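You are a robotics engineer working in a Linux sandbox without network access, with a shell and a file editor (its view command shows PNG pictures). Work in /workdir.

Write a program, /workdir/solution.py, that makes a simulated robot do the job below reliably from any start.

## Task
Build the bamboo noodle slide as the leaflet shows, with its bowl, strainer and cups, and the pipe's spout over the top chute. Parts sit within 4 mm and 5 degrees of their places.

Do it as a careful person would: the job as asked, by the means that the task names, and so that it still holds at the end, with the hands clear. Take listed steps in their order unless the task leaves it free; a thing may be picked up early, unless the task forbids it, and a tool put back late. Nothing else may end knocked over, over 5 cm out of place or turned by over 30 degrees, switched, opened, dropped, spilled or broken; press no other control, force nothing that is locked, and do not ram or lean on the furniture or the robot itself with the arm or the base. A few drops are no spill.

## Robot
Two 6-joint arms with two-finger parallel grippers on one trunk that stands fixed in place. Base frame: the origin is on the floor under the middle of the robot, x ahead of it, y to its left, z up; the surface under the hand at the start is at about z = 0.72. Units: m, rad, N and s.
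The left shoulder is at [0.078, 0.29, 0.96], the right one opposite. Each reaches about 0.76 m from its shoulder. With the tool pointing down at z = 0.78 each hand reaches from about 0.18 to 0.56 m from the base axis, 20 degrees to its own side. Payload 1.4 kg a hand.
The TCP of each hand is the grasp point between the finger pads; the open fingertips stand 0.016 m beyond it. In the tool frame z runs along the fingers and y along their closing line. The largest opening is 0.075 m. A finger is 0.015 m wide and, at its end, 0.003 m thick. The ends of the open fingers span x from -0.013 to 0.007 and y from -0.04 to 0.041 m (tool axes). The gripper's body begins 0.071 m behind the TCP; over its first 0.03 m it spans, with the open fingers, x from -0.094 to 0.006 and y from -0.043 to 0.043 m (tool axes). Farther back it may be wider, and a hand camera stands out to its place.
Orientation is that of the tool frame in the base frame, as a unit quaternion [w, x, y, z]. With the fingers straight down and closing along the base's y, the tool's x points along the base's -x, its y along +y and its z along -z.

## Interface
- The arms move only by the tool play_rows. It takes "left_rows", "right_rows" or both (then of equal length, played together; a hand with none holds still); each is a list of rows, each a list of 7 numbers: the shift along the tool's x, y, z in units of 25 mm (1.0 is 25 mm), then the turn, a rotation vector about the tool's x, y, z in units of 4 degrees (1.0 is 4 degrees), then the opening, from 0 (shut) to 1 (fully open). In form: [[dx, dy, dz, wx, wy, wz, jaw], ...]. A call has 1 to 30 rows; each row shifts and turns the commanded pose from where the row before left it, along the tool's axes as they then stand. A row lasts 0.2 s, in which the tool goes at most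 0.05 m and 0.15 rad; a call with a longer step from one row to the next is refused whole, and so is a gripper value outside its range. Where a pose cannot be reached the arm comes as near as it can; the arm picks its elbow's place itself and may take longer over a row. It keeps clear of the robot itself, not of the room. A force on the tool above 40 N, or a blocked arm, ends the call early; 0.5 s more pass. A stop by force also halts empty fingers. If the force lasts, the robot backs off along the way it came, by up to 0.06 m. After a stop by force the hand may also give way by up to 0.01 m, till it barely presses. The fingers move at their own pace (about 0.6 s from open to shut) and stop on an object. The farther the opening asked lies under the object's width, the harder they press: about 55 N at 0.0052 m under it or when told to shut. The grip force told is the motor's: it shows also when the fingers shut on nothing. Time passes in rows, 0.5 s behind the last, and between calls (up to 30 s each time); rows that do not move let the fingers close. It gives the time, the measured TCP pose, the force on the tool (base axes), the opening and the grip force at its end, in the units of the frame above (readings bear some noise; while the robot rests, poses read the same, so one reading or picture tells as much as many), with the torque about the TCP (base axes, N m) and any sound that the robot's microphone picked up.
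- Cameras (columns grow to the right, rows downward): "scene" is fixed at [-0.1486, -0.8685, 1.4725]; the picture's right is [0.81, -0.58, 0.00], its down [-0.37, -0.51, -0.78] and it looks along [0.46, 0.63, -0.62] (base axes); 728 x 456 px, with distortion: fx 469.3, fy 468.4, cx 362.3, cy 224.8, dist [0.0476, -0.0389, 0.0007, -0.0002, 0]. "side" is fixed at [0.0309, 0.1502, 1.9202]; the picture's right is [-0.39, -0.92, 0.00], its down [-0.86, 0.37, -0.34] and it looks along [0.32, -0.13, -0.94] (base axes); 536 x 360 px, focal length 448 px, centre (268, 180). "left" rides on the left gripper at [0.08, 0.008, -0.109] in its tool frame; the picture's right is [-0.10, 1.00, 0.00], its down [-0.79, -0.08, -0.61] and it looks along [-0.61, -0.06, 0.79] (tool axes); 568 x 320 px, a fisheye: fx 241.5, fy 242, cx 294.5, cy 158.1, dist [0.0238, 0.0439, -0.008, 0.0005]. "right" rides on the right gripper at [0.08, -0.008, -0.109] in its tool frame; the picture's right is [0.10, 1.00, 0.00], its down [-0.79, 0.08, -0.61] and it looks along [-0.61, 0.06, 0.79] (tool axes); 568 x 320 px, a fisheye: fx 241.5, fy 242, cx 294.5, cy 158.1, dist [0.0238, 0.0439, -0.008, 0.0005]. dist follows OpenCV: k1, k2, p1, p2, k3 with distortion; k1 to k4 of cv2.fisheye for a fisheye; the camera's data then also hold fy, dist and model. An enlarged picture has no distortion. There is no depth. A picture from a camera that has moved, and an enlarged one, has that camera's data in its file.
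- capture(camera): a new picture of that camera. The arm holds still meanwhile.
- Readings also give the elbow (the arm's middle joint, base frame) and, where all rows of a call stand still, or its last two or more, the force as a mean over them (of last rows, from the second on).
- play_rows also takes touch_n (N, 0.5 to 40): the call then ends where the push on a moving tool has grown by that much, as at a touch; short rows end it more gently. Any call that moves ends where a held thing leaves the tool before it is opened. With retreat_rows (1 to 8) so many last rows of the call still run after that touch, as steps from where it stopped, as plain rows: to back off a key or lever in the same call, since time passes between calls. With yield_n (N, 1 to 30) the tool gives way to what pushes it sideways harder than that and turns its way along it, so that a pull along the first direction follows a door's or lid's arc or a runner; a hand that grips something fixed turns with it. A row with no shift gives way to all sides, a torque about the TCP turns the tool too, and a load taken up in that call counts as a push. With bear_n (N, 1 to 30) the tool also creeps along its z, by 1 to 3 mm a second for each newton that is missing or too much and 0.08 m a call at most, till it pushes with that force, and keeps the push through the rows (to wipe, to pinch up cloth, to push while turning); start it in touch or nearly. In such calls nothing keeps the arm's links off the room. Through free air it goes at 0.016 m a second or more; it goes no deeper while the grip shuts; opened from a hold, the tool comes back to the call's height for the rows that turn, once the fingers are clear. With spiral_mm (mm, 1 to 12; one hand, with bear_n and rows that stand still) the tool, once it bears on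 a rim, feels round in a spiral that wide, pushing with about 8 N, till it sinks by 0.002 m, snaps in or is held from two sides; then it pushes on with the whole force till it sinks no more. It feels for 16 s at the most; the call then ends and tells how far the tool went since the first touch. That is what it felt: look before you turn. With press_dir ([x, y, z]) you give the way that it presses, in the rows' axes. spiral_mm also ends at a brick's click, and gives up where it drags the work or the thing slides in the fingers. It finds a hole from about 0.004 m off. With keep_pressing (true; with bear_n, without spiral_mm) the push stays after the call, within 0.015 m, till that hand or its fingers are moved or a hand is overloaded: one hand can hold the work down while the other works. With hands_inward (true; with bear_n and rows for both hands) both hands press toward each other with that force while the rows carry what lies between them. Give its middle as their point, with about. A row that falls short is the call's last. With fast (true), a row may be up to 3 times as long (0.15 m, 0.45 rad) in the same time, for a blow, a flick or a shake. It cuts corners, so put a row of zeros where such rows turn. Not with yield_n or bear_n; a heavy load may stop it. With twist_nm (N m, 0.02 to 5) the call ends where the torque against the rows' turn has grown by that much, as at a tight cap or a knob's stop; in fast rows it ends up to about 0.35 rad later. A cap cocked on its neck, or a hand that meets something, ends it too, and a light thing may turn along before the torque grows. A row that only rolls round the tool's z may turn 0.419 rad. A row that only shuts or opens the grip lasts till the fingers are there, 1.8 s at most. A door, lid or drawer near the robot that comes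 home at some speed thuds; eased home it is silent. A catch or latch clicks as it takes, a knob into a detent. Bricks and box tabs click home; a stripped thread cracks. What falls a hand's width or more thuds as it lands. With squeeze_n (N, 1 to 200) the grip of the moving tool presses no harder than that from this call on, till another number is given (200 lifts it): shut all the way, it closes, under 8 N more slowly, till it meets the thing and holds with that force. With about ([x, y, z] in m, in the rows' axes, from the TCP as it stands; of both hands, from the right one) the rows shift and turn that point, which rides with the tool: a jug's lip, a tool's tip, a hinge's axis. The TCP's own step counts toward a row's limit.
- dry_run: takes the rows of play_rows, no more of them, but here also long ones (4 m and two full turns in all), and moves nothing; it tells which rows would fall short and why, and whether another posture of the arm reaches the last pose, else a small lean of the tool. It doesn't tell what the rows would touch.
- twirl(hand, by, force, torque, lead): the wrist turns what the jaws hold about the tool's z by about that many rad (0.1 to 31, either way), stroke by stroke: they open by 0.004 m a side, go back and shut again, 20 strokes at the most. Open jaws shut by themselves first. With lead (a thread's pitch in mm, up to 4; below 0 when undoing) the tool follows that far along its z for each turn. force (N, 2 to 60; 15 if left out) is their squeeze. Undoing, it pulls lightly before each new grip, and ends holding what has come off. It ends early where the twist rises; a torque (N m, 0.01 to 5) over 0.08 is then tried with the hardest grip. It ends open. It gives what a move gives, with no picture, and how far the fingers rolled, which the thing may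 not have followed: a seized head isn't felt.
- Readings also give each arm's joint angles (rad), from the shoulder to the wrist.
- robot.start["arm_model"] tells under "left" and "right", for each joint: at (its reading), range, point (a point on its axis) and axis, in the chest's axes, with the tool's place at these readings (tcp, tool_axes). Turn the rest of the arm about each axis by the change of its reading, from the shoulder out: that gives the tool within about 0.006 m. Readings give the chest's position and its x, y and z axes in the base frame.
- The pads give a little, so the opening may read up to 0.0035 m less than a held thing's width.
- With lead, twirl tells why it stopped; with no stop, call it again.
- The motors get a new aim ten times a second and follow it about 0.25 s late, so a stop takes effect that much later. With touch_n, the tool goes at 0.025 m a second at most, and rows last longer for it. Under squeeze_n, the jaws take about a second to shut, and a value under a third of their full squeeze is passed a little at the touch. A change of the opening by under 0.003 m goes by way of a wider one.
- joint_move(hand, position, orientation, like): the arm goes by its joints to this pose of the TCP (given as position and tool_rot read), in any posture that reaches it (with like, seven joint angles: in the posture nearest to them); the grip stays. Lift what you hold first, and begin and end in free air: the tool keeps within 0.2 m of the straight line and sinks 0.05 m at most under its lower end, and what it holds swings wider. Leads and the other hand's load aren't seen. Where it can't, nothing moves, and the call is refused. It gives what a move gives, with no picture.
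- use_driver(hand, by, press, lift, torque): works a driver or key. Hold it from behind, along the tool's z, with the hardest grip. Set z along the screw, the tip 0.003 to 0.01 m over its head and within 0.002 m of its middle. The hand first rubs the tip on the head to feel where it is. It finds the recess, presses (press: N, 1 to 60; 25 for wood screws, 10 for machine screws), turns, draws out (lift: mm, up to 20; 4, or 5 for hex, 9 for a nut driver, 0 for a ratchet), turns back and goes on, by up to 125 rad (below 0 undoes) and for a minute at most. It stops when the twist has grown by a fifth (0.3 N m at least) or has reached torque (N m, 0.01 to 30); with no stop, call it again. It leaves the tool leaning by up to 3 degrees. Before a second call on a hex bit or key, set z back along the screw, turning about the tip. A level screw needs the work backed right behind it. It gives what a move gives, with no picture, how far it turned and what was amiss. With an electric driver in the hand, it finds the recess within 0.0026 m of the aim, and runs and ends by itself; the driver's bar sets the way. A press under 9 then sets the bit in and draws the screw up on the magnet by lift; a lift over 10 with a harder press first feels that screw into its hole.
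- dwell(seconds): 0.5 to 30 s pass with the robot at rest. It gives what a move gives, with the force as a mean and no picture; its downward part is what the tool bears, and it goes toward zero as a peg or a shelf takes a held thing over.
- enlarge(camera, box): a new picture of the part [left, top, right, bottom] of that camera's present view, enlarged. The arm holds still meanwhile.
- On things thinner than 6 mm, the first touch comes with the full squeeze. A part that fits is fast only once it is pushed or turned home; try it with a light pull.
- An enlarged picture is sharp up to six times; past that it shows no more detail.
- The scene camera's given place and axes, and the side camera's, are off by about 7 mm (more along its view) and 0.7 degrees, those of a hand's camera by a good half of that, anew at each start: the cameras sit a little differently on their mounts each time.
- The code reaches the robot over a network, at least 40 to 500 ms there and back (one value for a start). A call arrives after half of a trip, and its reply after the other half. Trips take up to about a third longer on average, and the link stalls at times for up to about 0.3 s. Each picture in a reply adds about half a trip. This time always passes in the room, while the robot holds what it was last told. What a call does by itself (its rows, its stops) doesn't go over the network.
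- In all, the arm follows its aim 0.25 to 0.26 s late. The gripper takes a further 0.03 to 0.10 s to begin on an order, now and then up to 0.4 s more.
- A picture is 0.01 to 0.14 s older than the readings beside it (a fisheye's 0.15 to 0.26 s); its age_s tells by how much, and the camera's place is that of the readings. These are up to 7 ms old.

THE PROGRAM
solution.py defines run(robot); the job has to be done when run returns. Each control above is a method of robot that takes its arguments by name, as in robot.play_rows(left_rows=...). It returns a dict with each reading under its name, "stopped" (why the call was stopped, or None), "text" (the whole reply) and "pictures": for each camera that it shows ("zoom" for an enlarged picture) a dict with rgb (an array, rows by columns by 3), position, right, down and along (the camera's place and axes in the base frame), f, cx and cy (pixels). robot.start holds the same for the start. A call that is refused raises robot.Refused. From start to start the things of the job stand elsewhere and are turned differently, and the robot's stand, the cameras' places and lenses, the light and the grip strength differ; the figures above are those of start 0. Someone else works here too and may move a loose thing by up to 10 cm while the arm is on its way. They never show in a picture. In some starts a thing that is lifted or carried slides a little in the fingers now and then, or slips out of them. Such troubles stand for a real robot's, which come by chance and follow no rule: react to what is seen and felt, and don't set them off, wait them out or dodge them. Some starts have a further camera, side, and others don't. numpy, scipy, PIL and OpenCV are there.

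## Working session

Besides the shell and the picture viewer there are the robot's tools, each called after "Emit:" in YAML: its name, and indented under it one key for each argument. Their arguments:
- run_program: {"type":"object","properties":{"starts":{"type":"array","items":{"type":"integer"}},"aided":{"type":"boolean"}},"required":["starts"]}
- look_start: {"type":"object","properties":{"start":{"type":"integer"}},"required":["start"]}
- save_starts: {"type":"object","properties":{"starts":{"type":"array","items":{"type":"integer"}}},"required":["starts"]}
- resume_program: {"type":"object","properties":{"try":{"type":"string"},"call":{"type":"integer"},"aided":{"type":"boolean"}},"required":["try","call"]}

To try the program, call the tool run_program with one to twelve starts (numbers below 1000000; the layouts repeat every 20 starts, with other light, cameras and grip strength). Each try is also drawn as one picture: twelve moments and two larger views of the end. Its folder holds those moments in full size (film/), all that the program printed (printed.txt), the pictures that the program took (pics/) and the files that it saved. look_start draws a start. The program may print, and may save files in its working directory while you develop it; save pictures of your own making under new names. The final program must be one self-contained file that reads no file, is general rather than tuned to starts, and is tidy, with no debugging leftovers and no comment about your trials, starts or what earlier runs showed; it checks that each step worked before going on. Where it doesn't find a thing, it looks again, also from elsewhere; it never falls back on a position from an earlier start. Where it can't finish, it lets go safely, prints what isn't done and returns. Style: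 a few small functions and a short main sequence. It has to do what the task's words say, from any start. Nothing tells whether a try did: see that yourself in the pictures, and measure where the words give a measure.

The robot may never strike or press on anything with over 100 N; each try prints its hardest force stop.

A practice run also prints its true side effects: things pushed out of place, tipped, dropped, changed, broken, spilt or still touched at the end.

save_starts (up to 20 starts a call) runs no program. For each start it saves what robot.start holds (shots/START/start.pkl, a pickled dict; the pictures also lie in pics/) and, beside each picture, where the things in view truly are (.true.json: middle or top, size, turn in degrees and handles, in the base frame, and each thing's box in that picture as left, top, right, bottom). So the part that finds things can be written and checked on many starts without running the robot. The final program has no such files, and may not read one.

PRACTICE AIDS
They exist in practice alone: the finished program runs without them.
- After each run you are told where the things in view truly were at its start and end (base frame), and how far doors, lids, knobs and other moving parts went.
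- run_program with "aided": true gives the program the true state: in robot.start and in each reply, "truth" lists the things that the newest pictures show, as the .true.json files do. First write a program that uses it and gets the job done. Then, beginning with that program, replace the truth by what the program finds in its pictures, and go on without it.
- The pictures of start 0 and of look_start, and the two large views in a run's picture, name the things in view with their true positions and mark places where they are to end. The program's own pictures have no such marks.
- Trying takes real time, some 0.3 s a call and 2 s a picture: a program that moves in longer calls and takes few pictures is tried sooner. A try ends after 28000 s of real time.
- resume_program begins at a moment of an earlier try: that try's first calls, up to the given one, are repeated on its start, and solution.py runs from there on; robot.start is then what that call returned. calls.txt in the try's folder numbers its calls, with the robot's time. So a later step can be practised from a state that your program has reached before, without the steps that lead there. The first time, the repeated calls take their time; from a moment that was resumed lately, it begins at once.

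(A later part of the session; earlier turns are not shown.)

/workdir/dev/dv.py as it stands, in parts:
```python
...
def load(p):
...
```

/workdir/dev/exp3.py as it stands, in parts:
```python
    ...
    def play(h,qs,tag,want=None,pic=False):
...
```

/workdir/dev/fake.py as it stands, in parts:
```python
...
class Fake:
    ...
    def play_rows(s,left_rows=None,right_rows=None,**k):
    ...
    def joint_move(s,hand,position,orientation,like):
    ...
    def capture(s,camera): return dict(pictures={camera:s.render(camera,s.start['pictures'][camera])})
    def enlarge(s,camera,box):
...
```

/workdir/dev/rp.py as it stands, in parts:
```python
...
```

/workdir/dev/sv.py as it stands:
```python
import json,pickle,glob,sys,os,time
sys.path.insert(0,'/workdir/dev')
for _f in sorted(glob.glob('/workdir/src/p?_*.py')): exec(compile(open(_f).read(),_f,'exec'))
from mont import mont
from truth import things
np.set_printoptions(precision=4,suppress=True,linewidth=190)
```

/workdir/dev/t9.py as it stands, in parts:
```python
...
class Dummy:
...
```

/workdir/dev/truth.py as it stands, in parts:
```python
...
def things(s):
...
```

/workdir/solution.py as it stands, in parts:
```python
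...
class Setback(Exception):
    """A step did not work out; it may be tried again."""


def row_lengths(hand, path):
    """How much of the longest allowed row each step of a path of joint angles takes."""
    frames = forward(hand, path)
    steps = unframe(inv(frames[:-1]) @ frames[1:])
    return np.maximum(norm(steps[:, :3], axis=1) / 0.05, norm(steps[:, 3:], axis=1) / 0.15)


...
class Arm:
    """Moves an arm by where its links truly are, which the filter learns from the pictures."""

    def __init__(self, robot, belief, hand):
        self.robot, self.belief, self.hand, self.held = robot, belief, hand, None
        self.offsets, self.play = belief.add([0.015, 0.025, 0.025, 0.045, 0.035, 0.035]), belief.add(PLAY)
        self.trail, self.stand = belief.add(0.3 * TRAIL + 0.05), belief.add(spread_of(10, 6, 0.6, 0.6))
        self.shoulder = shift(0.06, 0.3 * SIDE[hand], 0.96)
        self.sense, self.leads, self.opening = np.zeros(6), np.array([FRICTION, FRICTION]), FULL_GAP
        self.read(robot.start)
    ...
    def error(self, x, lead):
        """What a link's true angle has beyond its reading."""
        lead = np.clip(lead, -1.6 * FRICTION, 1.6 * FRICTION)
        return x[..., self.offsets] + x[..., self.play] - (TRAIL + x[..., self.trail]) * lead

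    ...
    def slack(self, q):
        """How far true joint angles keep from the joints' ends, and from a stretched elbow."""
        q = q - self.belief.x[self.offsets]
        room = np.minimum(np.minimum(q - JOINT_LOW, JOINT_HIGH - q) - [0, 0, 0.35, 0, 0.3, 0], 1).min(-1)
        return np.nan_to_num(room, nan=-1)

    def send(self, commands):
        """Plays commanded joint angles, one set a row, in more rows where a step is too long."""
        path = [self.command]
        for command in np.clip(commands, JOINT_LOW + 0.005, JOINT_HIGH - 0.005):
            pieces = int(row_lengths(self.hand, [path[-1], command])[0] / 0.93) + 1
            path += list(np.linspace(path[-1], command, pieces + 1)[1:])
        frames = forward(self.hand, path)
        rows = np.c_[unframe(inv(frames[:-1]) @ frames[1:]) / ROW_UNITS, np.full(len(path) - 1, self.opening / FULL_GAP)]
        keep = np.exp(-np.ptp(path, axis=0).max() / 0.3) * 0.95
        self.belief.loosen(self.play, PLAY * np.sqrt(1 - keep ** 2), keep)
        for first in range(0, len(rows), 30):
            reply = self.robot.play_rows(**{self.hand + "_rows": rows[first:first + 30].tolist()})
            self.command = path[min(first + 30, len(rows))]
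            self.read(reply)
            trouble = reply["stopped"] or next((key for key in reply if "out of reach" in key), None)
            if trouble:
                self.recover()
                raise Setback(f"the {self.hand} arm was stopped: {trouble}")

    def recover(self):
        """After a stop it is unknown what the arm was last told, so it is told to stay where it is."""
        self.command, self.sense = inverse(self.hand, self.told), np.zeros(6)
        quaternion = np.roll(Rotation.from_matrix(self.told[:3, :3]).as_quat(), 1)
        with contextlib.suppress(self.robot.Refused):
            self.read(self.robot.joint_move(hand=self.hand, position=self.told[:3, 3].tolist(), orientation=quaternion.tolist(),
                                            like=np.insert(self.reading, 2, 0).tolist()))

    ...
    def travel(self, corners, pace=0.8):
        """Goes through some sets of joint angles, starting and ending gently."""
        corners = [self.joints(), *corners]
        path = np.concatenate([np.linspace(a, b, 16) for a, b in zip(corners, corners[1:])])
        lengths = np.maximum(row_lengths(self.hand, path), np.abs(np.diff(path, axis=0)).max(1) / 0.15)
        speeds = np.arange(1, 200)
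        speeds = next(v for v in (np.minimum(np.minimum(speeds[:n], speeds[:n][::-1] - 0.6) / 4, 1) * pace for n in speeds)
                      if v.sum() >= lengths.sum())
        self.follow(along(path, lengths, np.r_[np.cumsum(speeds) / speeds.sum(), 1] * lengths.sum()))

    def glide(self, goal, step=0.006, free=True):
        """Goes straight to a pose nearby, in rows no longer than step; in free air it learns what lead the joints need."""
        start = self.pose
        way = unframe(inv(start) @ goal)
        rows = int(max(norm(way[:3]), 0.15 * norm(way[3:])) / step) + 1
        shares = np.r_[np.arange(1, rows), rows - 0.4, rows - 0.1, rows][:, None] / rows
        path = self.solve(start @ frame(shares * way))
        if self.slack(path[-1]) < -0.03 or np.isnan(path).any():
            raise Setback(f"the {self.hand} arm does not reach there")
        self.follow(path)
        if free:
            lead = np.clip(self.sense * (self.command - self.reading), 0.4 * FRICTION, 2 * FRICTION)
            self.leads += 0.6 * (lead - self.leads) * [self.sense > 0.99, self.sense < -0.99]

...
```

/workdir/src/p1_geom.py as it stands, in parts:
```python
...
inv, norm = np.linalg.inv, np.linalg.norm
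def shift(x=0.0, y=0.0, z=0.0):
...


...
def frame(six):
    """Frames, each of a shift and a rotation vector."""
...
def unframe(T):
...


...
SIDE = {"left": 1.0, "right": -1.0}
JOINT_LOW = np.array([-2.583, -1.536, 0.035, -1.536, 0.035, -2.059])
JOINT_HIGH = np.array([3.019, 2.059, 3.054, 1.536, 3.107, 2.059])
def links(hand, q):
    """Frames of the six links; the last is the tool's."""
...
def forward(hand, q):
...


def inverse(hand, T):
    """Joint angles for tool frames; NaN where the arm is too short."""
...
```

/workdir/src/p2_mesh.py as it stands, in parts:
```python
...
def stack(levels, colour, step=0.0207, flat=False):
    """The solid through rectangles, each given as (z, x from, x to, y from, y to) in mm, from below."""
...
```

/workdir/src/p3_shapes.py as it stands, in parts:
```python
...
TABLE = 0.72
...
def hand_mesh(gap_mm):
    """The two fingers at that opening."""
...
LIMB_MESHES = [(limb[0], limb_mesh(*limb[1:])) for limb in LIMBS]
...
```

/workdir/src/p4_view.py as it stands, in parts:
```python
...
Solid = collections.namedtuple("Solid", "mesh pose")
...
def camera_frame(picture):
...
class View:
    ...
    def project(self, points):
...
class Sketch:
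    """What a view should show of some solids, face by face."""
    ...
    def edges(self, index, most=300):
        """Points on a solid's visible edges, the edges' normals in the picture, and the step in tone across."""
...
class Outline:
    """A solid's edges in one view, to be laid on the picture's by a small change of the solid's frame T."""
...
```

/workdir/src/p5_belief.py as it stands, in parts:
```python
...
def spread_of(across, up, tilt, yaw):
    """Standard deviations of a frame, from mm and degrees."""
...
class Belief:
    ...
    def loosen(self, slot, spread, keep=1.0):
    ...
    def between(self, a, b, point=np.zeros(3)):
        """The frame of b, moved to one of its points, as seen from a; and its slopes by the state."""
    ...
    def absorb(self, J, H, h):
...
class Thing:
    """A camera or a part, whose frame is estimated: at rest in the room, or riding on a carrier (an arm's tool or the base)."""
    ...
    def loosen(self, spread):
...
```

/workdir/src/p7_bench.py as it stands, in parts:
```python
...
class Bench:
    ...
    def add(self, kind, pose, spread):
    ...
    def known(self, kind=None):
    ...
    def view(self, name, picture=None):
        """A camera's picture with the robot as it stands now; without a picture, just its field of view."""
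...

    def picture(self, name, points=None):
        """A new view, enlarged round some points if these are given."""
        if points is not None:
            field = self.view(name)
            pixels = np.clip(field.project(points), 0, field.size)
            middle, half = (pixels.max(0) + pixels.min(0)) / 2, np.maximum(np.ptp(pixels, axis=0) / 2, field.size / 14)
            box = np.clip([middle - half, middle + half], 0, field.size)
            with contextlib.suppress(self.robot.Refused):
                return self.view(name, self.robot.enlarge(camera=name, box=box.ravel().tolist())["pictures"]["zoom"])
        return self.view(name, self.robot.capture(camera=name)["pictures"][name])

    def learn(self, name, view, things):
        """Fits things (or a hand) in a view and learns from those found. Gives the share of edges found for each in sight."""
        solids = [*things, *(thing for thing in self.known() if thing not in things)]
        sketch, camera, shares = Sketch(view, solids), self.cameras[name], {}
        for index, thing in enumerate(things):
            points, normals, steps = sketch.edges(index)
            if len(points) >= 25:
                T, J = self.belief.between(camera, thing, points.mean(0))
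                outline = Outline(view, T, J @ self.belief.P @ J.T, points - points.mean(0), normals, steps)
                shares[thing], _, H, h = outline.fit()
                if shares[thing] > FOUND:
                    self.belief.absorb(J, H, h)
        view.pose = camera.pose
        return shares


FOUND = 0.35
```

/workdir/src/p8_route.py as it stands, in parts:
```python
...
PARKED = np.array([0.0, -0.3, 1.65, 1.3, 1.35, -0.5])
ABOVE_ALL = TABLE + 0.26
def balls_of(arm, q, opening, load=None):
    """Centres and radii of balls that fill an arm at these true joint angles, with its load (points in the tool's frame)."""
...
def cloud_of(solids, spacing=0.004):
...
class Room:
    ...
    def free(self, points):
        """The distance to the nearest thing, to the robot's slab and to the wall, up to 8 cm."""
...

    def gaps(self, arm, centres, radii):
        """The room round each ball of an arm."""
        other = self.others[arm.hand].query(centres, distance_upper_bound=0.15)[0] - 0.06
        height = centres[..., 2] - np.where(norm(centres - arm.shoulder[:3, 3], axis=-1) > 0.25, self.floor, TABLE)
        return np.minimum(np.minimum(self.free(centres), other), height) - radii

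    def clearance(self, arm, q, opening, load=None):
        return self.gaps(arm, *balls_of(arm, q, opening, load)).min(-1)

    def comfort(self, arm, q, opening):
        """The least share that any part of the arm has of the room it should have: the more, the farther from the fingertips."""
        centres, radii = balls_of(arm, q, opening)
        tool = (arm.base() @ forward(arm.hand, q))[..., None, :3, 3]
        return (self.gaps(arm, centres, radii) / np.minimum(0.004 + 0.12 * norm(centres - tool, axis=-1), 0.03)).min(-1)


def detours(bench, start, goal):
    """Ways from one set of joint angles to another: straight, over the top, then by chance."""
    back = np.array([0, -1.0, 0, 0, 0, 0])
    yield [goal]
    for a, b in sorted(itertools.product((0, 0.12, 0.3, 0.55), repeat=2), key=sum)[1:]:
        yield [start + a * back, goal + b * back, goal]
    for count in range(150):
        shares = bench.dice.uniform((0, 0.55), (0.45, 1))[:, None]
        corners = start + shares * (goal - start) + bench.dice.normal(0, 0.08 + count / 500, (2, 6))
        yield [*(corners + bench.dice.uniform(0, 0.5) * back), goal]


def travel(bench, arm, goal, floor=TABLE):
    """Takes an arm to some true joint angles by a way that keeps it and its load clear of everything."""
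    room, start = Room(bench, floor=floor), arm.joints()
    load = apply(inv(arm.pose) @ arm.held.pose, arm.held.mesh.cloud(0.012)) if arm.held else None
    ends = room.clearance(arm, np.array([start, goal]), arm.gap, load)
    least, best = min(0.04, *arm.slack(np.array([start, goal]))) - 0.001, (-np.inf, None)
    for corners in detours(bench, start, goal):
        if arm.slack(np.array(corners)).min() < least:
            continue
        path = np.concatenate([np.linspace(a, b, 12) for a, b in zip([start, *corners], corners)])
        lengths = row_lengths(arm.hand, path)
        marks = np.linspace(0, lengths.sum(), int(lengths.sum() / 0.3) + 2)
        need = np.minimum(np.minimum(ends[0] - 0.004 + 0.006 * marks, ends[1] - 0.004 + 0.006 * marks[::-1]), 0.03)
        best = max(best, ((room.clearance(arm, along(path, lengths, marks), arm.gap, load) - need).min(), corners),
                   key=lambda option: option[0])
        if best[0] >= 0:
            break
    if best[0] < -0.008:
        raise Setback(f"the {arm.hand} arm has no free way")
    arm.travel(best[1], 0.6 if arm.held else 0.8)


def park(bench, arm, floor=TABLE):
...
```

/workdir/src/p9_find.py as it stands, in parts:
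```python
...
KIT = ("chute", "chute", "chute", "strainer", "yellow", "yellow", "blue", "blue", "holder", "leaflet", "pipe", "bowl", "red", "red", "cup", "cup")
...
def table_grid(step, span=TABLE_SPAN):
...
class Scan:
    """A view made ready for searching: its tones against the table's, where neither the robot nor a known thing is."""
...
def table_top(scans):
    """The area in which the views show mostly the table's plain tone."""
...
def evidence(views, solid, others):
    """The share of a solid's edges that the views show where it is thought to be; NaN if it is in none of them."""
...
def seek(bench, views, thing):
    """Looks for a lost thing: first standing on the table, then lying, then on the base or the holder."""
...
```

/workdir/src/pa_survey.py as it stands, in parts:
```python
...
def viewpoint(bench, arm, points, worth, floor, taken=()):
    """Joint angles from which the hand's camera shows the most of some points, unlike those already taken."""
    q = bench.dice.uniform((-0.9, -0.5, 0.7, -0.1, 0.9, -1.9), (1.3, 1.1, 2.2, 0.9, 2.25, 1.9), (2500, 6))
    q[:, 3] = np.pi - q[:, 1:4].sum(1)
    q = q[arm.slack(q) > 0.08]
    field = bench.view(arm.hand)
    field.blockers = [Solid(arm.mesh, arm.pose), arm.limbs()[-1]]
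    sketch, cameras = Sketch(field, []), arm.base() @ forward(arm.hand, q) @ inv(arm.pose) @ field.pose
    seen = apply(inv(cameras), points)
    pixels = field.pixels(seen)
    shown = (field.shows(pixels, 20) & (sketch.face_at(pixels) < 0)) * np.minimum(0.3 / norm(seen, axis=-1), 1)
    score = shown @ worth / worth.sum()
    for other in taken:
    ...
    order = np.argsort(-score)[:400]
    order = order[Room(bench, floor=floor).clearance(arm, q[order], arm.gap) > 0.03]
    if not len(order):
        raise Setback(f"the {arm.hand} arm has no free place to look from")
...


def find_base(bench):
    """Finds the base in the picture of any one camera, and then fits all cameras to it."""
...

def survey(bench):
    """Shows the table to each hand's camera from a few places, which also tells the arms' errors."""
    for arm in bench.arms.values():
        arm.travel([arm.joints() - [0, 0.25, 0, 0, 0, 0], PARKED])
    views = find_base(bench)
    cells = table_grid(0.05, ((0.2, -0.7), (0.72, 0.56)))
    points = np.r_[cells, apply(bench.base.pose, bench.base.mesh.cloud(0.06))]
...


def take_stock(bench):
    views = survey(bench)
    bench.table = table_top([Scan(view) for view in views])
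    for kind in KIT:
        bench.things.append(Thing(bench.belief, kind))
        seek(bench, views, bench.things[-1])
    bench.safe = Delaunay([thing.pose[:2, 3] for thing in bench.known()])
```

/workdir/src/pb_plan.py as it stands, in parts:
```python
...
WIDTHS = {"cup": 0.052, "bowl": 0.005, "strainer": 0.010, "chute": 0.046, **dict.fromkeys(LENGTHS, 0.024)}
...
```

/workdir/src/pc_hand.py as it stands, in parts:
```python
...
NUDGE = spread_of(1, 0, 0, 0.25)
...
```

```bash
cd /workdir; cat > /tmp/a.py <<'E'
import pickle,numpy as np
L=pickle.load(open('/workdir/runs/010_start1/log.pkl','rb'))
seen=set()
for n,k,r in L:
    if n not in seen and isinstance(r,dict):
        seen.add(n); print(n,{a:(b if not isinstance(b,(dict,)) and a not in('text','truth') else '..') for a,b in r.items()})
        if n=='play_rows': print(r['text'][:1500])
E
python /tmp/a.py | cut -c1-1800
```

```text
start {'stopped': None, 'text': '..', 'time': 0.0, 'left_position': [0.3462, 0.1923, 0.9411], 'left_tool_rot': [0.005, 0.003, 1.0, 0.002], 'left_contact_force': [0.7, -0.4, -0.4], 'left_wrist_torque': [-0.01, 0.03, -0.03], 'left_finger_gap': 0.0749, 'left_grip_force': 0.0, 'left_joint angles': [0.319, 0.29, 0.0, 1.648, 1.199, 1.578, 0.312], 'left_elbow': [0.1501, 0.2702, 1.213], 'right_position': [0.2757, -0.4455, 0.9829], 'right_tool_rot': [-0.007, 0.004, 1.0, -0.001], 'right_contact_force': [0.8, -0.2, 0.8], 'right_wrist_torque': [0.0, 0.01, -0.02], 'right_finger_gap': 0.0749, 'right_grip_force': 0.1, 'right_joint angles': [-0.508, 0.108, 0.0, 1.703, 1.342, 1.578, -0.499], 'right_elbow': [0.1022, -0.3229, 1.2219], 'chest position': [-0.0, -0.0001, 0.9599], 'chest axes': [[1.0, 0.0, 0.0], [0.0, 1.0, 0.0], [0.0, 0.0, 1.0]], 'truth': '..', 'pictures': '..', 'arm_model': '..'}
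play_rows {'stopped': None, 'text': '..', 'time': 3.4, 'left_position': [0.3035, 0.2855, 1.0938], 'left_tool_rot': [0.26, 0.268, 0.927, -0.043], 'left_contact_force': [2.0, -1.4, 3.6], 'left_wrist_torque': [0.0, -0.06, 0.04], 'left_finger_gap': 0.0749, 'left_grip_force': 0.1, 'left_joint angles': [-0.005, -0.312, 0.0, 1.658, 1.307, 1.349, -0.511], 'left_elbow': [-0.001, 0.3, 1.211], 'right_position': [0.2757, -0.4454, 0.9829], 'right_tool_rot': [-0.007, 0.004, 1.0, -0.001], 'right_contact_force': [0.2, 1.0, -0.1], 'right_wrist_torque': [-0.02, 0.01, 0.01], 'right_finger_gap': 0.0749, 'right_grip_force': 0.2, 'right_joint angles': [-0.508, 0.108, 0.0, 1.703, 1.342, 1.578, -0.499], 'right_elbow': [0.1022, -0.3229, 1.2219], "left joints allow a turn about the tool's z of": [1.571, -2.793], 'chest position': [-0.0, -0.0001, 0.9599], 'chest axes': [[1.0, 0.0, 0.0], [0.0, 1.0, 0.0], [0.0, 0.0, 1.0]], 'truth': '..', 'pictures': '..'}
time: 3.4
left_position: [0.3035, 0.2855, 1.0938]
left_tool_rot: [0.26, 0.268, 0.927, -0.043]
left_contact_force: [2.0, -1.4, 3.6]
left_wrist_torque: [0.0, -0.06, 0.04]
left_finger_gap: 0.0749
left_grip_force: 0.1
left_joint angles: [-0.005, -0.312, 0.0, 1.658, 1.307, 1.349, -0.511]
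left_elbow: [-0.001, 0.3, 1.211]
right_position: [0.2757, -0.4454, 0.9829]
right_tool_rot: [-0.007, 0.004, 1.0, -0.001]
right_contact_force: [0.2, 1.0, -0.1]
right_wrist_torque: [-0.02, 0.01, 0.01]
right_finger_gap: 0.0749
right_grip_force: 0.2
right_joint angles: [-0.508, 0.108, 0.0, 1.703, 1.342, 1.578, -0.499]
right_elbow: [0.1022, -0.3229, 1.2219]
left joints allow a turn about the tool's z of: [1.571, -2.793]
chest position: [-0.0, -0.0001, 0.9599]
chest axes: [[1.0, 0.0, 0.0], [0.0, 1.0, 0.0], [0.0, 0.0, 1.0]]
capture {'stopped': None, 'text': '..', 'taken': '', 'truth': '..', 'pictures': '..'}
enlarge {'stopped': None, 'text': '..', '6.95 times; it has an f, cx and cy of its own': '', 'truth': '..', 'pictures': '..'}
```

```bash
cd /workdir/dev; cat > /tmp/a.py <<'E'
import sys; sys.path.insert(0,'/workdir/dev')
from t9 import *
for h in SIDE:
    M=[];N=[]
    for n in range(20):
        st=Dummy(n).start; T=shift(*st[h+'_position']); T[:3,:3]=Rotation.from_quat(np.roll(st[h+'_tool_rot'],-1)).as_matrix()
        C=camera_frame(st['pictures'][h]); M.append(unframe(inv(T)@C)); N.append(unframe(inv(forward(h,np.delete(st[h+'_joint angles'],2)))@C))
    print(h,np.mean(M,0),np.std(M,0)*1e3,'\n ',np.mean(N,0),np.std(N,0)*1e3)
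print({k:v for k,v in st['pictures']['left'].items() if k!='rgb'})
E
python /tmp/a.py; cat m_exp4.py | head -60
```

```text
left [ 0.0802  0.0078 -0.1092 -0.4964 -0.5476  1.6014] [0.4153 0.3952 0.1598 1.3813 1.1018 1.3055] 
  [ 0.0801  0.0078 -0.1092 -0.4963 -0.5476  1.6013] [0.4517 0.3915 0.2012 1.2535 1.6901 1.7023]
right [ 0.0802 -0.0078 -0.1097 -0.5336 -0.484   1.4156] [0.1604 0.3504 0.1289 1.0897 1.4365 1.5463] 
  [ 0.0802 -0.0078 -0.1097 -0.5336 -0.4836  1.4154] [0.2195 0.3558 0.2021 0.8813 1.4091 1.4203]
{'position': array([0.2369, 0.1078, 1.0496]), 'right': array([ 0.1051,  0.9943, -0.0131]), 'down': array([ 0.7854, -0.0748,  0.6144]), 'along': array([ 0.61  , -0.0748, -0.7889]), 'f': 241.5, 'cx': 294.5, 'cy': 158.1, 'fy': 242.0, 'dist': array([ 0.0238,  0.0439, -0.008 ,  0.0005]), 'model': 'fisheye', 'age_s': 0.211}
def main(robot):
    bench = Bench(robot)
    views = survey(bench)
    arm = bench.arms["right"]
    T = bench.base.pose @ shift(0.02, -0.03, 0.10) @ turn(2, np.radians(-120)) @ turn(0, np.pi)
    T = shift(*T[:3, 3]) @ turn(2, np.radians(180 + 20)) @ turn(0, np.pi) @ turn(1, np.radians(-10))
    travel(bench, arm, arm.solve(T))
    dice = np.random.default_rng(1)
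    centre, way, out = arm.command.copy(), np.ones(6), []
    size = np.array([6, 16, 13, 13, 9, 9]) / 1000
    for i in range(90):
        off = (arm.command - centre) / size
        way = np.where(np.abs(off) > 3.2, -np.sign(off), np.where(dice.random(6) < 0.17, -way, way))
        step = way * size * dice.choice([0, 0.3, 0.6, 1, 1.5, 2.2], 6)
        rows = 6 if i < 60 else 1
        arm.send(np.linspace(arm.command, arm.command + step, rows + 1)[1:])
        out.append((rows, arm.command.copy(), arm.reading.copy(), arm.told.copy(), len(robot.log)))
        robot.capture(camera="right")
    pickle.dump(out, open("steps.pkl", "wb"))
```

```bash
cd /workdir; cp -r src /tmp/src_v1; cat > src/p6_arm.py <<'E'
# ---------------------------------------------------------------- the arms

ROW_UNITS = np.repeat([0.025, np.radians(4)], 3)
FULL_GAP = 0.075
# A joint moves once its command leads it by about this much, one way and the other.
FRICTION = np.array([[5.5, 19, 11, 12, 12, 9], [4, 29, 15, 10, 11, 8]]) / 1000
# Its link then trails the reading by about this much, give or take some play.
BACKLASH = np.array([3, 1.5, 0.7, 1, 1.3, 2]) / 1000
PLAY = np.array([1.5, 1.5, 2, 4, 3.5, 6]) / 1000
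# A joint sticks unless it moves this far.
RUN_UP = np.array([13, 14, 14, 14, 26, 15]) / 1000


class Setback(Exception):
    """A step did not work out; it may be tried again."""


def row_lengths(hand, path):
    """How much of the longest allowed row each step of a path of joint angles takes."""
    frames = forward(hand, path)
    steps = unframe(inv(frames[:-1]) @ frames[1:])
    return np.maximum(norm(steps[:, :3], axis=1) / 0.05, norm(steps[:, 3:], axis=1) / 0.15)


def along(path, lengths, marks):
    ends = np.r_[0, np.cumsum(lengths + 1e-9)]
    return np.stack([np.interp(marks, ends, joint) for joint in np.transpose(path)], -1)


class Arm:
    """Moves an arm by where its links truly are, which the filter learns from the pictures."""

    def __init__(self, robot, belief, hand):
        self.robot, self.belief, self.hand, self.held = robot, belief, hand, None
        self.offsets, self.play = belief.add([0.015, 0.025, 0.025, 0.045, 0.035, 0.035]), belief.add(PLAY)
        self.backlash, self.stand = belief.add(0.2 * BACKLASH + 0.001), belief.add(spread_of(10, 6, 0.6, 0.6))
        self.shoulder, self.leads, self.opening = shift(0.06, 0.3 * SIDE[hand], 0.96), FRICTION.copy(), FULL_GAP
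        self.sense, self.flank, self.reading = np.zeros(6), np.zeros(6), np.delete(robot.start[hand + "_joint angles"], 2)
        self.read(robot.start)
        self.command = inverse(hand, self.told)
        self.mount = inv(self.told) @ camera_frame(robot.start["pictures"][hand])

    def read(self, reply):
        self.gap, self.force = reply[self.hand + "_finger_gap"], np.array(reply[self.hand + "_contact_force"])
        self.told = shift(*reply[self.hand + "_position"])
        self.told[:3, :3] = Rotation.from_quat(np.roll(reply[self.hand + "_tool_rot"], -1)).as_matrix()
        self.moved_to(np.delete(reply[self.hand + "_joint angles"], 2))

    def moved_to(self, reading):
        self.flank, self.reading = np.clip(self.flank + (reading - self.reading) / 0.003, -1, 1), reading

    def error(self, x, flank):
        """What a link's true angle has beyond its reading."""
        return x[..., self.offsets] + x[..., self.play] - (BACKLASH + x[..., self.backlash]) * flank

    def joints(self, x=None):
        return self.reading + self.error(self.belief.x if x is None else x, self.flank)

    def base(self, x=None):
        return self.shoulder @ frame((self.belief.x if x is None else x)[..., self.stand]) @ inv(self.shoulder)

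    def at(self, x):
        return self.base(x) @ forward(self.hand, self.joints(x))

    @property
    def pose(self):
        return self.at(self.belief.x)

    @property
    def mesh(self):
        return hand_mesh(round(self.gap * 2000) / 2)

    def limbs(self):
        frames = self.base() @ np.array(links(self.hand, self.joints()))
        return [Solid(mesh, frames[link]) for link, mesh in LIMB_MESHES]

    def solve(self, poses):
        return inverse(self.hand, inv(self.base()) @ poses)

    def slack(self, q):
        """How far true joint angles keep from the joints' ends, and from a stretched elbow."""
        q = q - self.belief.x[self.offsets]
        room = np.minimum(np.minimum(q - JOINT_LOW, JOINT_HIGH - q) - [0, 0, 0.35, 0, 0.3, 0], 1).min(-1)
        return np.nan_to_num(room, nan=-1)

    def send(self, commands):
        """Plays commanded joint angles, one set a row, in more rows where a step is too long."""
        path = [self.command]
        for command in np.clip(commands, JOINT_LOW + 0.005, JOINT_HIGH - 0.005):
            pieces = int(row_lengths(self.hand, [path[-1], command])[0] / 0.93) + 1
            path += list(np.linspace(path[-1], command, pieces + 1)[1:])
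        frames = forward(self.hand, path)
        rows = np.c_[unframe(inv(frames[:-1]) @ frames[1:]) / ROW_UNITS, np.full(len(path) - 1, self.opening / FULL_GAP)]
        keep = np.exp(-np.ptp(path, axis=0).max() / 0.3) * 0.95
        self.belief.loosen(self.play, PLAY * np.sqrt(1 - keep ** 2), keep)
        for first in range(0, len(rows), 30):
            reply = self.robot.play_rows(**{self.hand + "_rows": rows[first:first + 30].tolist()})
            self.command = path[min(first + 30, len(rows))]
            self.read(reply)
            trouble = reply["stopped"] or next((key for key in reply if "out of reach" in key), None)
            if trouble:
                self.recover()
                raise Setback(f"the {self.hand} arm was stopped: {trouble}")

    def recover(self):
        """After a stop it is unknown what the arm was last told, so it is told to stay where it is."""
        self.command, self.sense = inverse(self.hand, self.told), np.zeros(6)
        quaternion = np.roll(Rotation.from_matrix(self.told[:3, :3]).as_quat(), 1)
        with contextlib.suppress(self.robot.Refused):
            self.read(self.robot.joint_move(hand=self.hand, position=self.told[:3, 3].tolist(), orientation=quaternion.tolist(),
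                                            like=np.insert(self.reading, 2, 0).tolist()))

    def follow(self, path, free=False):
        """Takes the links through these true angles, leading each joint by its friction, which it learns if told the way is free."""
        commands, run = [], np.zeros(6)
        for before, after in zip([self.joints(), *path], path):
            self.sense = np.clip(self.sense + (after - before) / 0.0015, -1, 1)
            run = run * (run * self.sense > 0) + after - before
            commands.append(after - self.error(self.belief.x, self.sense) + self.sense * np.where(self.sense > 0, *self.leads))
        self.send(commands)
        ran = np.abs(run) > 0.012
        self.flank = np.where(ran, np.sign(run), self.flank)
        lead = np.clip(self.sense * (self.command - self.reading), 0.2 * FRICTION, 2.2 * FRICTION)
        self.leads += 0.4 * (lead - self.leads) * [run > 0, run < 0] * ran * free

    def travel(self, corners, pace=0.8):
        """Goes through some sets of joint angles, starting and ending gently."""
        corners = [self.joints(), *corners]
        path = np.concatenate([np.linspace(a, b, 16) for a, b in zip(corners, corners[1:])])
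        lengths = np.maximum(row_lengths(self.hand, path), np.abs(np.diff(path, axis=0)).max(1) / 0.15)
        speeds = np.arange(1, 200)
        speeds = next(v for v in (np.minimum(np.minimum(speeds[:n], speeds[:n][::-1] - 0.6) / 4, 1) * pace for n in speeds)
                      if v.sum() >= lengths.sum())
        self.follow(along(path, lengths, np.r_[np.cumsum(speeds) / speeds.sum(), 1] * lengths.sum()))

    def reach(self, poses):
        path = self.solve(poses)
        if self.slack(path).min() < min(-0.03, self.slack(self.joints()) - 0.02):
            raise Setback(f"the {self.hand} arm does not reach there")
        return path

    def glide(self, goal, step=0.006, free=False):
        """Goes straight to a pose nearby, in rows no longer than step, and comes to rest."""
        way = unframe(inv(self.pose) @ goal)
        rows = int(max(norm(way[:3]), 0.15 * norm(way[3:])) / step) + 1
        shares = np.r_[np.arange(1, rows), rows - 0.4, rows - 0.1, rows, rows, rows][:, None] / rows
        self.follow(self.reach(self.pose @ frame(shares * way)), free)

    def run_up(self, goal, side):
        """Comes to a pose in free air anew, from that side and with all joints moving."""
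        end, start = self.reach(np.array([goal, shift(*0.01 * side) @ goal]))
        way = np.where((start < end) & [0, 1, 1, 1, 0, 0], -1, 1) * np.maximum(np.abs(start - end), RUN_UP)
        self.follow([(self.joints() + end + way) / 2, *(end + np.outer([1, 1, 1, 0.8, 0.6, 0.42, 0.26, 0.13, 0.04, 0, 0, 0], way))], True)

    def grip(self, opening):
        self.opening = float(np.clip(opening, 0, FULL_GAP))
        self.send([self.command])
E
python - <<'E'
import re
p='/workdir/src/p7_bench.py'; s=open(p).read()
old=s[s.index('    def picture(self'):s.index('FOUND = 0.35')]
new='''    def picture(self, name, points=None):
        """A new view, enlarged round some points if these are given."""
        picture = None
        if points is not None:
            field = self.view(name)
            pixels = np.clip(field.project(points), 0, field.size)
            middle, half = (pixels.max(0) + pixels.min(0)) / 2, np.maximum(np.ptp(pixels, axis=0) / 2, field.size / 14)
            box = np.clip([middle - half, middle + half], 0, field.size)
            with contextlib.suppress(self.robot.Refused):
                picture = self.robot.enlarge(camera=name, box=box.ravel().tolist())["pictures"]["zoom"]
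        picture = picture or self.robot.capture(camera=name)["pictures"][name]
        if name in self.arms:
            self.arms[name].moved_to(inverse(name, camera_frame(picture) @ inv(self.arms[name].mount)))
        return self.view(name, picture)

    def sketch(self, view, things):
        return Sketch(view, [*things, *(thing for thing in self.known() if thing not in things)])

    def fit(self, name, sketch, index, thing):
        """The share of a thing's edges that a view shows (NaN if out of sight), and what the filter can learn from them."""
        points, normals, steps = sketch.edges(index)
        if len(points) < 25:
            return np.nan, None
        T, J = self.belief.between(self.cameras[name], thing, points.mean(0))
        share, _, H, h = Outline(sketch.view, T, J @ self.belief.P @ J.T, points - points.mean(0), normals, steps).fit()
        return share, (J, H, h)

    def learn(self, name, view, things):
        """Fits things (or a hand) in a view and learns from those found. Gives the share of edges found for each in sight."""
        sketch, shares = self.sketch(view, things), {}
        for index, thing in enumerate(things):
            share, lesson = self.fit(name, sketch, index, thing)
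            if lesson:
                shares[thing] = share
            if share > FOUND:
                self.belief.absorb(*lesson)
        view.pose = self.cameras[name].pose
        return shares


'''
open(p,'w').write(s.replace(old,new))
E
cat dev/t18.py | head -30
```

```text
from rp import *
L=pickle.load(open(sys.argv[1]+'/log.pkl','rb'))
for i in (108,111,116,117,118,119):
    n,k,r=L[i]; print(i,n,[t for t in r.get('truth',[]) if 'bowl' in t['name']],r.get('right_finger_gap'),r.get('right_grip_force'),r.get('right_contact_force'),r.get('right_wrist_torque'))
print(L[117][2]['text'])
# leads
for h in ('left','right'):
    T=np.eye(4); st=L[0][2]; T[:3,3]=st[h+'_position']; T[:3,:3]=Rotation.from_quat(np.roll(st[h+'_tool_rot'],-1)).as_matrix(); c0=inverse(h,T); q0=c0
    for i,(n,k,r) in enumerate(L):
        if n=='play_rows' and h+'_rows' in k:
            for row in np.array(k[h+'_rows']): T=T@frame(row[:6]*ROW_UNITS)
            c=inverse(h,T); q=np.delete(r[h+'_joint angles'],2)
            if 29<i<66 or i>105: print(i,h[0],len(k[h+'_rows']),'dc',((c-c0)*1e3).round().astype(int),'dq',((q-q0)*1e3).round().astype(int),'lead',((c-q)*1e3).round().astype(int),r[h+'_contact_force'],r[h+'_finger_gap'])
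            c0,q0=c,q
```

```bash
cd /workdir; python - <<'E'
p='/workdir/src/p8_route.py'; s=open(p).read()
old=s[s.index('    def gaps(self'):s.index('def detours')]
new='''    def gaps(self, arm, centres, radii):
        """The room round each ball of an arm: to anything, and to the floor that it is to stay over."""
        other = self.others[arm.hand].query(centres, distance_upper_bound=0.15)[0] - 0.06
        floor = np.where(norm(centres - arm.shoulder[:3, 3], axis=-1) > 0.25, self.floor, TABLE)
        return np.minimum(np.minimum(self.free(centres), other), centres[..., 2] - TABLE) - radii, centres[..., 2] - floor - radii

    def clearance(self, arm, q, opening, load=None):
        return np.stack(self.gaps(arm, *balls_of(arm, q, opening, load)), -1).min(-2)

    def comfort(self, arm, q, opening):
        """The least share that any part of the arm has of the room it should have: the more, the farther from the fingertips."""
        centres, radii = balls_of(arm, q, opening)
        tool = (arm.base() @ forward(arm.hand, q))[..., None, :3, 3]
        return (self.gaps(arm, centres, radii)[0] / np.minimum(0.004 + 0.12 * norm(centres - tool, axis=-1), 0.03)).min(-1)


'''
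s=s.replace(old,new)
s=s.replace("marks = np.linspace(0, lengths.sum(), int(lengths.sum() / 0.3) + 2)","marks = np.linspace([0], [lengths.sum()], int(lengths.sum() / 0.3) + 2)")
s=s.replace("along(path, lengths, marks), arm.gap","along(path, lengths, marks[:, 0]), arm.gap")
open(p,'w').write(s)
p='/workdir/src/pa_survey.py'; s=open(p).read()
s=s.replace("clearance(arm, q[order], arm.gap) > 0.03]","clearance(arm, q[order], arm.gap).min(1) > 0.03]")
old=s[s.index('def take_stock'):]
new='''def take_stock(bench):
    views = survey(bench)
    bench.table = table_top([Scan(view) for view in views])
    bench.things += [Thing(bench.belief, kind) for kind in KIT]
    for thing in bench.things[1:]:
        seek(bench, views, thing)
    bench.safe = Delaunay([*(thing.pose[:2, 3] for thing in bench.known()), *cloud_of([bench.base], 0.05)[1:, :2]])


def all_views(bench):
    """A view from each camera, fitted to the base; from the fixed ones also the table's halves, enlarged."""
    views = []
    for name in bench.cameras:
        halves = [table_grid(0.05, ((0.2, y), (0.75, y + 0.7))) for y in (-0.7, -0.15)]
        for points in halves if name in bench.fixed else [None]:
            views.append(bench.picture(name, points))
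            bench.learn(name, views[-1], [bench.base])
    return views


def restock(bench):
    """Makes sure of where everything is. What is not there is sought: from here, then with the arms parked, then from all round."""
    for effort in range(3):
        for arm in bench.arms.values():
            if effort and not arm.held:
                park(bench, arm, ABOVE_ALL)
        bench.base.loosen(NUDGE * 4 ** effort)
        views = all_views(bench) if effort < 2 else survey(bench)
        for thing in bench.known():
            others = [other for other in bench.known() if other is not thing]
            thing.lost = thing.kind not in ("base", "leaflet") and evidence(views, thing, others) < 0.27
        for thing in bench.things:
            if thing.lost:
                seek(bench, views, thing)
        if not any(thing.lost for thing in bench.things if thing.kind in WIDTHS):
            return


'''
s=s.replace(old,new)
old=s[s.index('def survey'):s.index('    cells = table_grid(0.05, ((0.2, -0.7)')]
new='''def survey(bench):
    """Shows the table to each hand's camera from a few places, which also tells the arms' errors."""
    views = find_base(bench)
'''
s=s.replace(old,new)
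s=s.replace('''def take_stock(bench):
    views = survey(bench)''','''def take_stock(bench):
    for arm in bench.arms.values():
        arm.travel([arm.joints() - [0, 0.25, 0, 0, 0, 0], PARKED])
    views = survey(bench)''')
open(p,'w').write(s)
E
grep -n "def find_base" -A18 src/pa_survey.py
```

```text
24:def find_base(bench):
25-    """Finds the base in the picture of any one camera, and then fits all cameras to it."""
26-    views = {name: bench.picture(name) for name in sorted(bench.cameras, key=lambda name: name in SIDE)}
27-    for hand, arm in bench.arms.items():
28-        bench.learn(hand, views[hand], [arm])
29-    for name, view in views.items():
30-        for _, pose in candidates(bench, [Scan(view)], "base", span=((0.28, -0.4), (0.75, 0.3))):
31-            base = Thing(bench.belief, "base", pose, spread_of(25, 0, 0, 4))
32-            if bench.learn(name, view, [base]).get(base, 0) > FOUND:
33-                bench.base, bench.things = base, [base]
34-                for other in views:
35-                    bench.learn(other, views[other], [base])
36-                return list(views.values())
37-    raise Setback("the base is not in sight")
38-
39-
40-def survey(bench):
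41-    """Shows the table to each hand's camera from a few places, which also tells the arms' errors."""
42-    views = find_base(bench)
```

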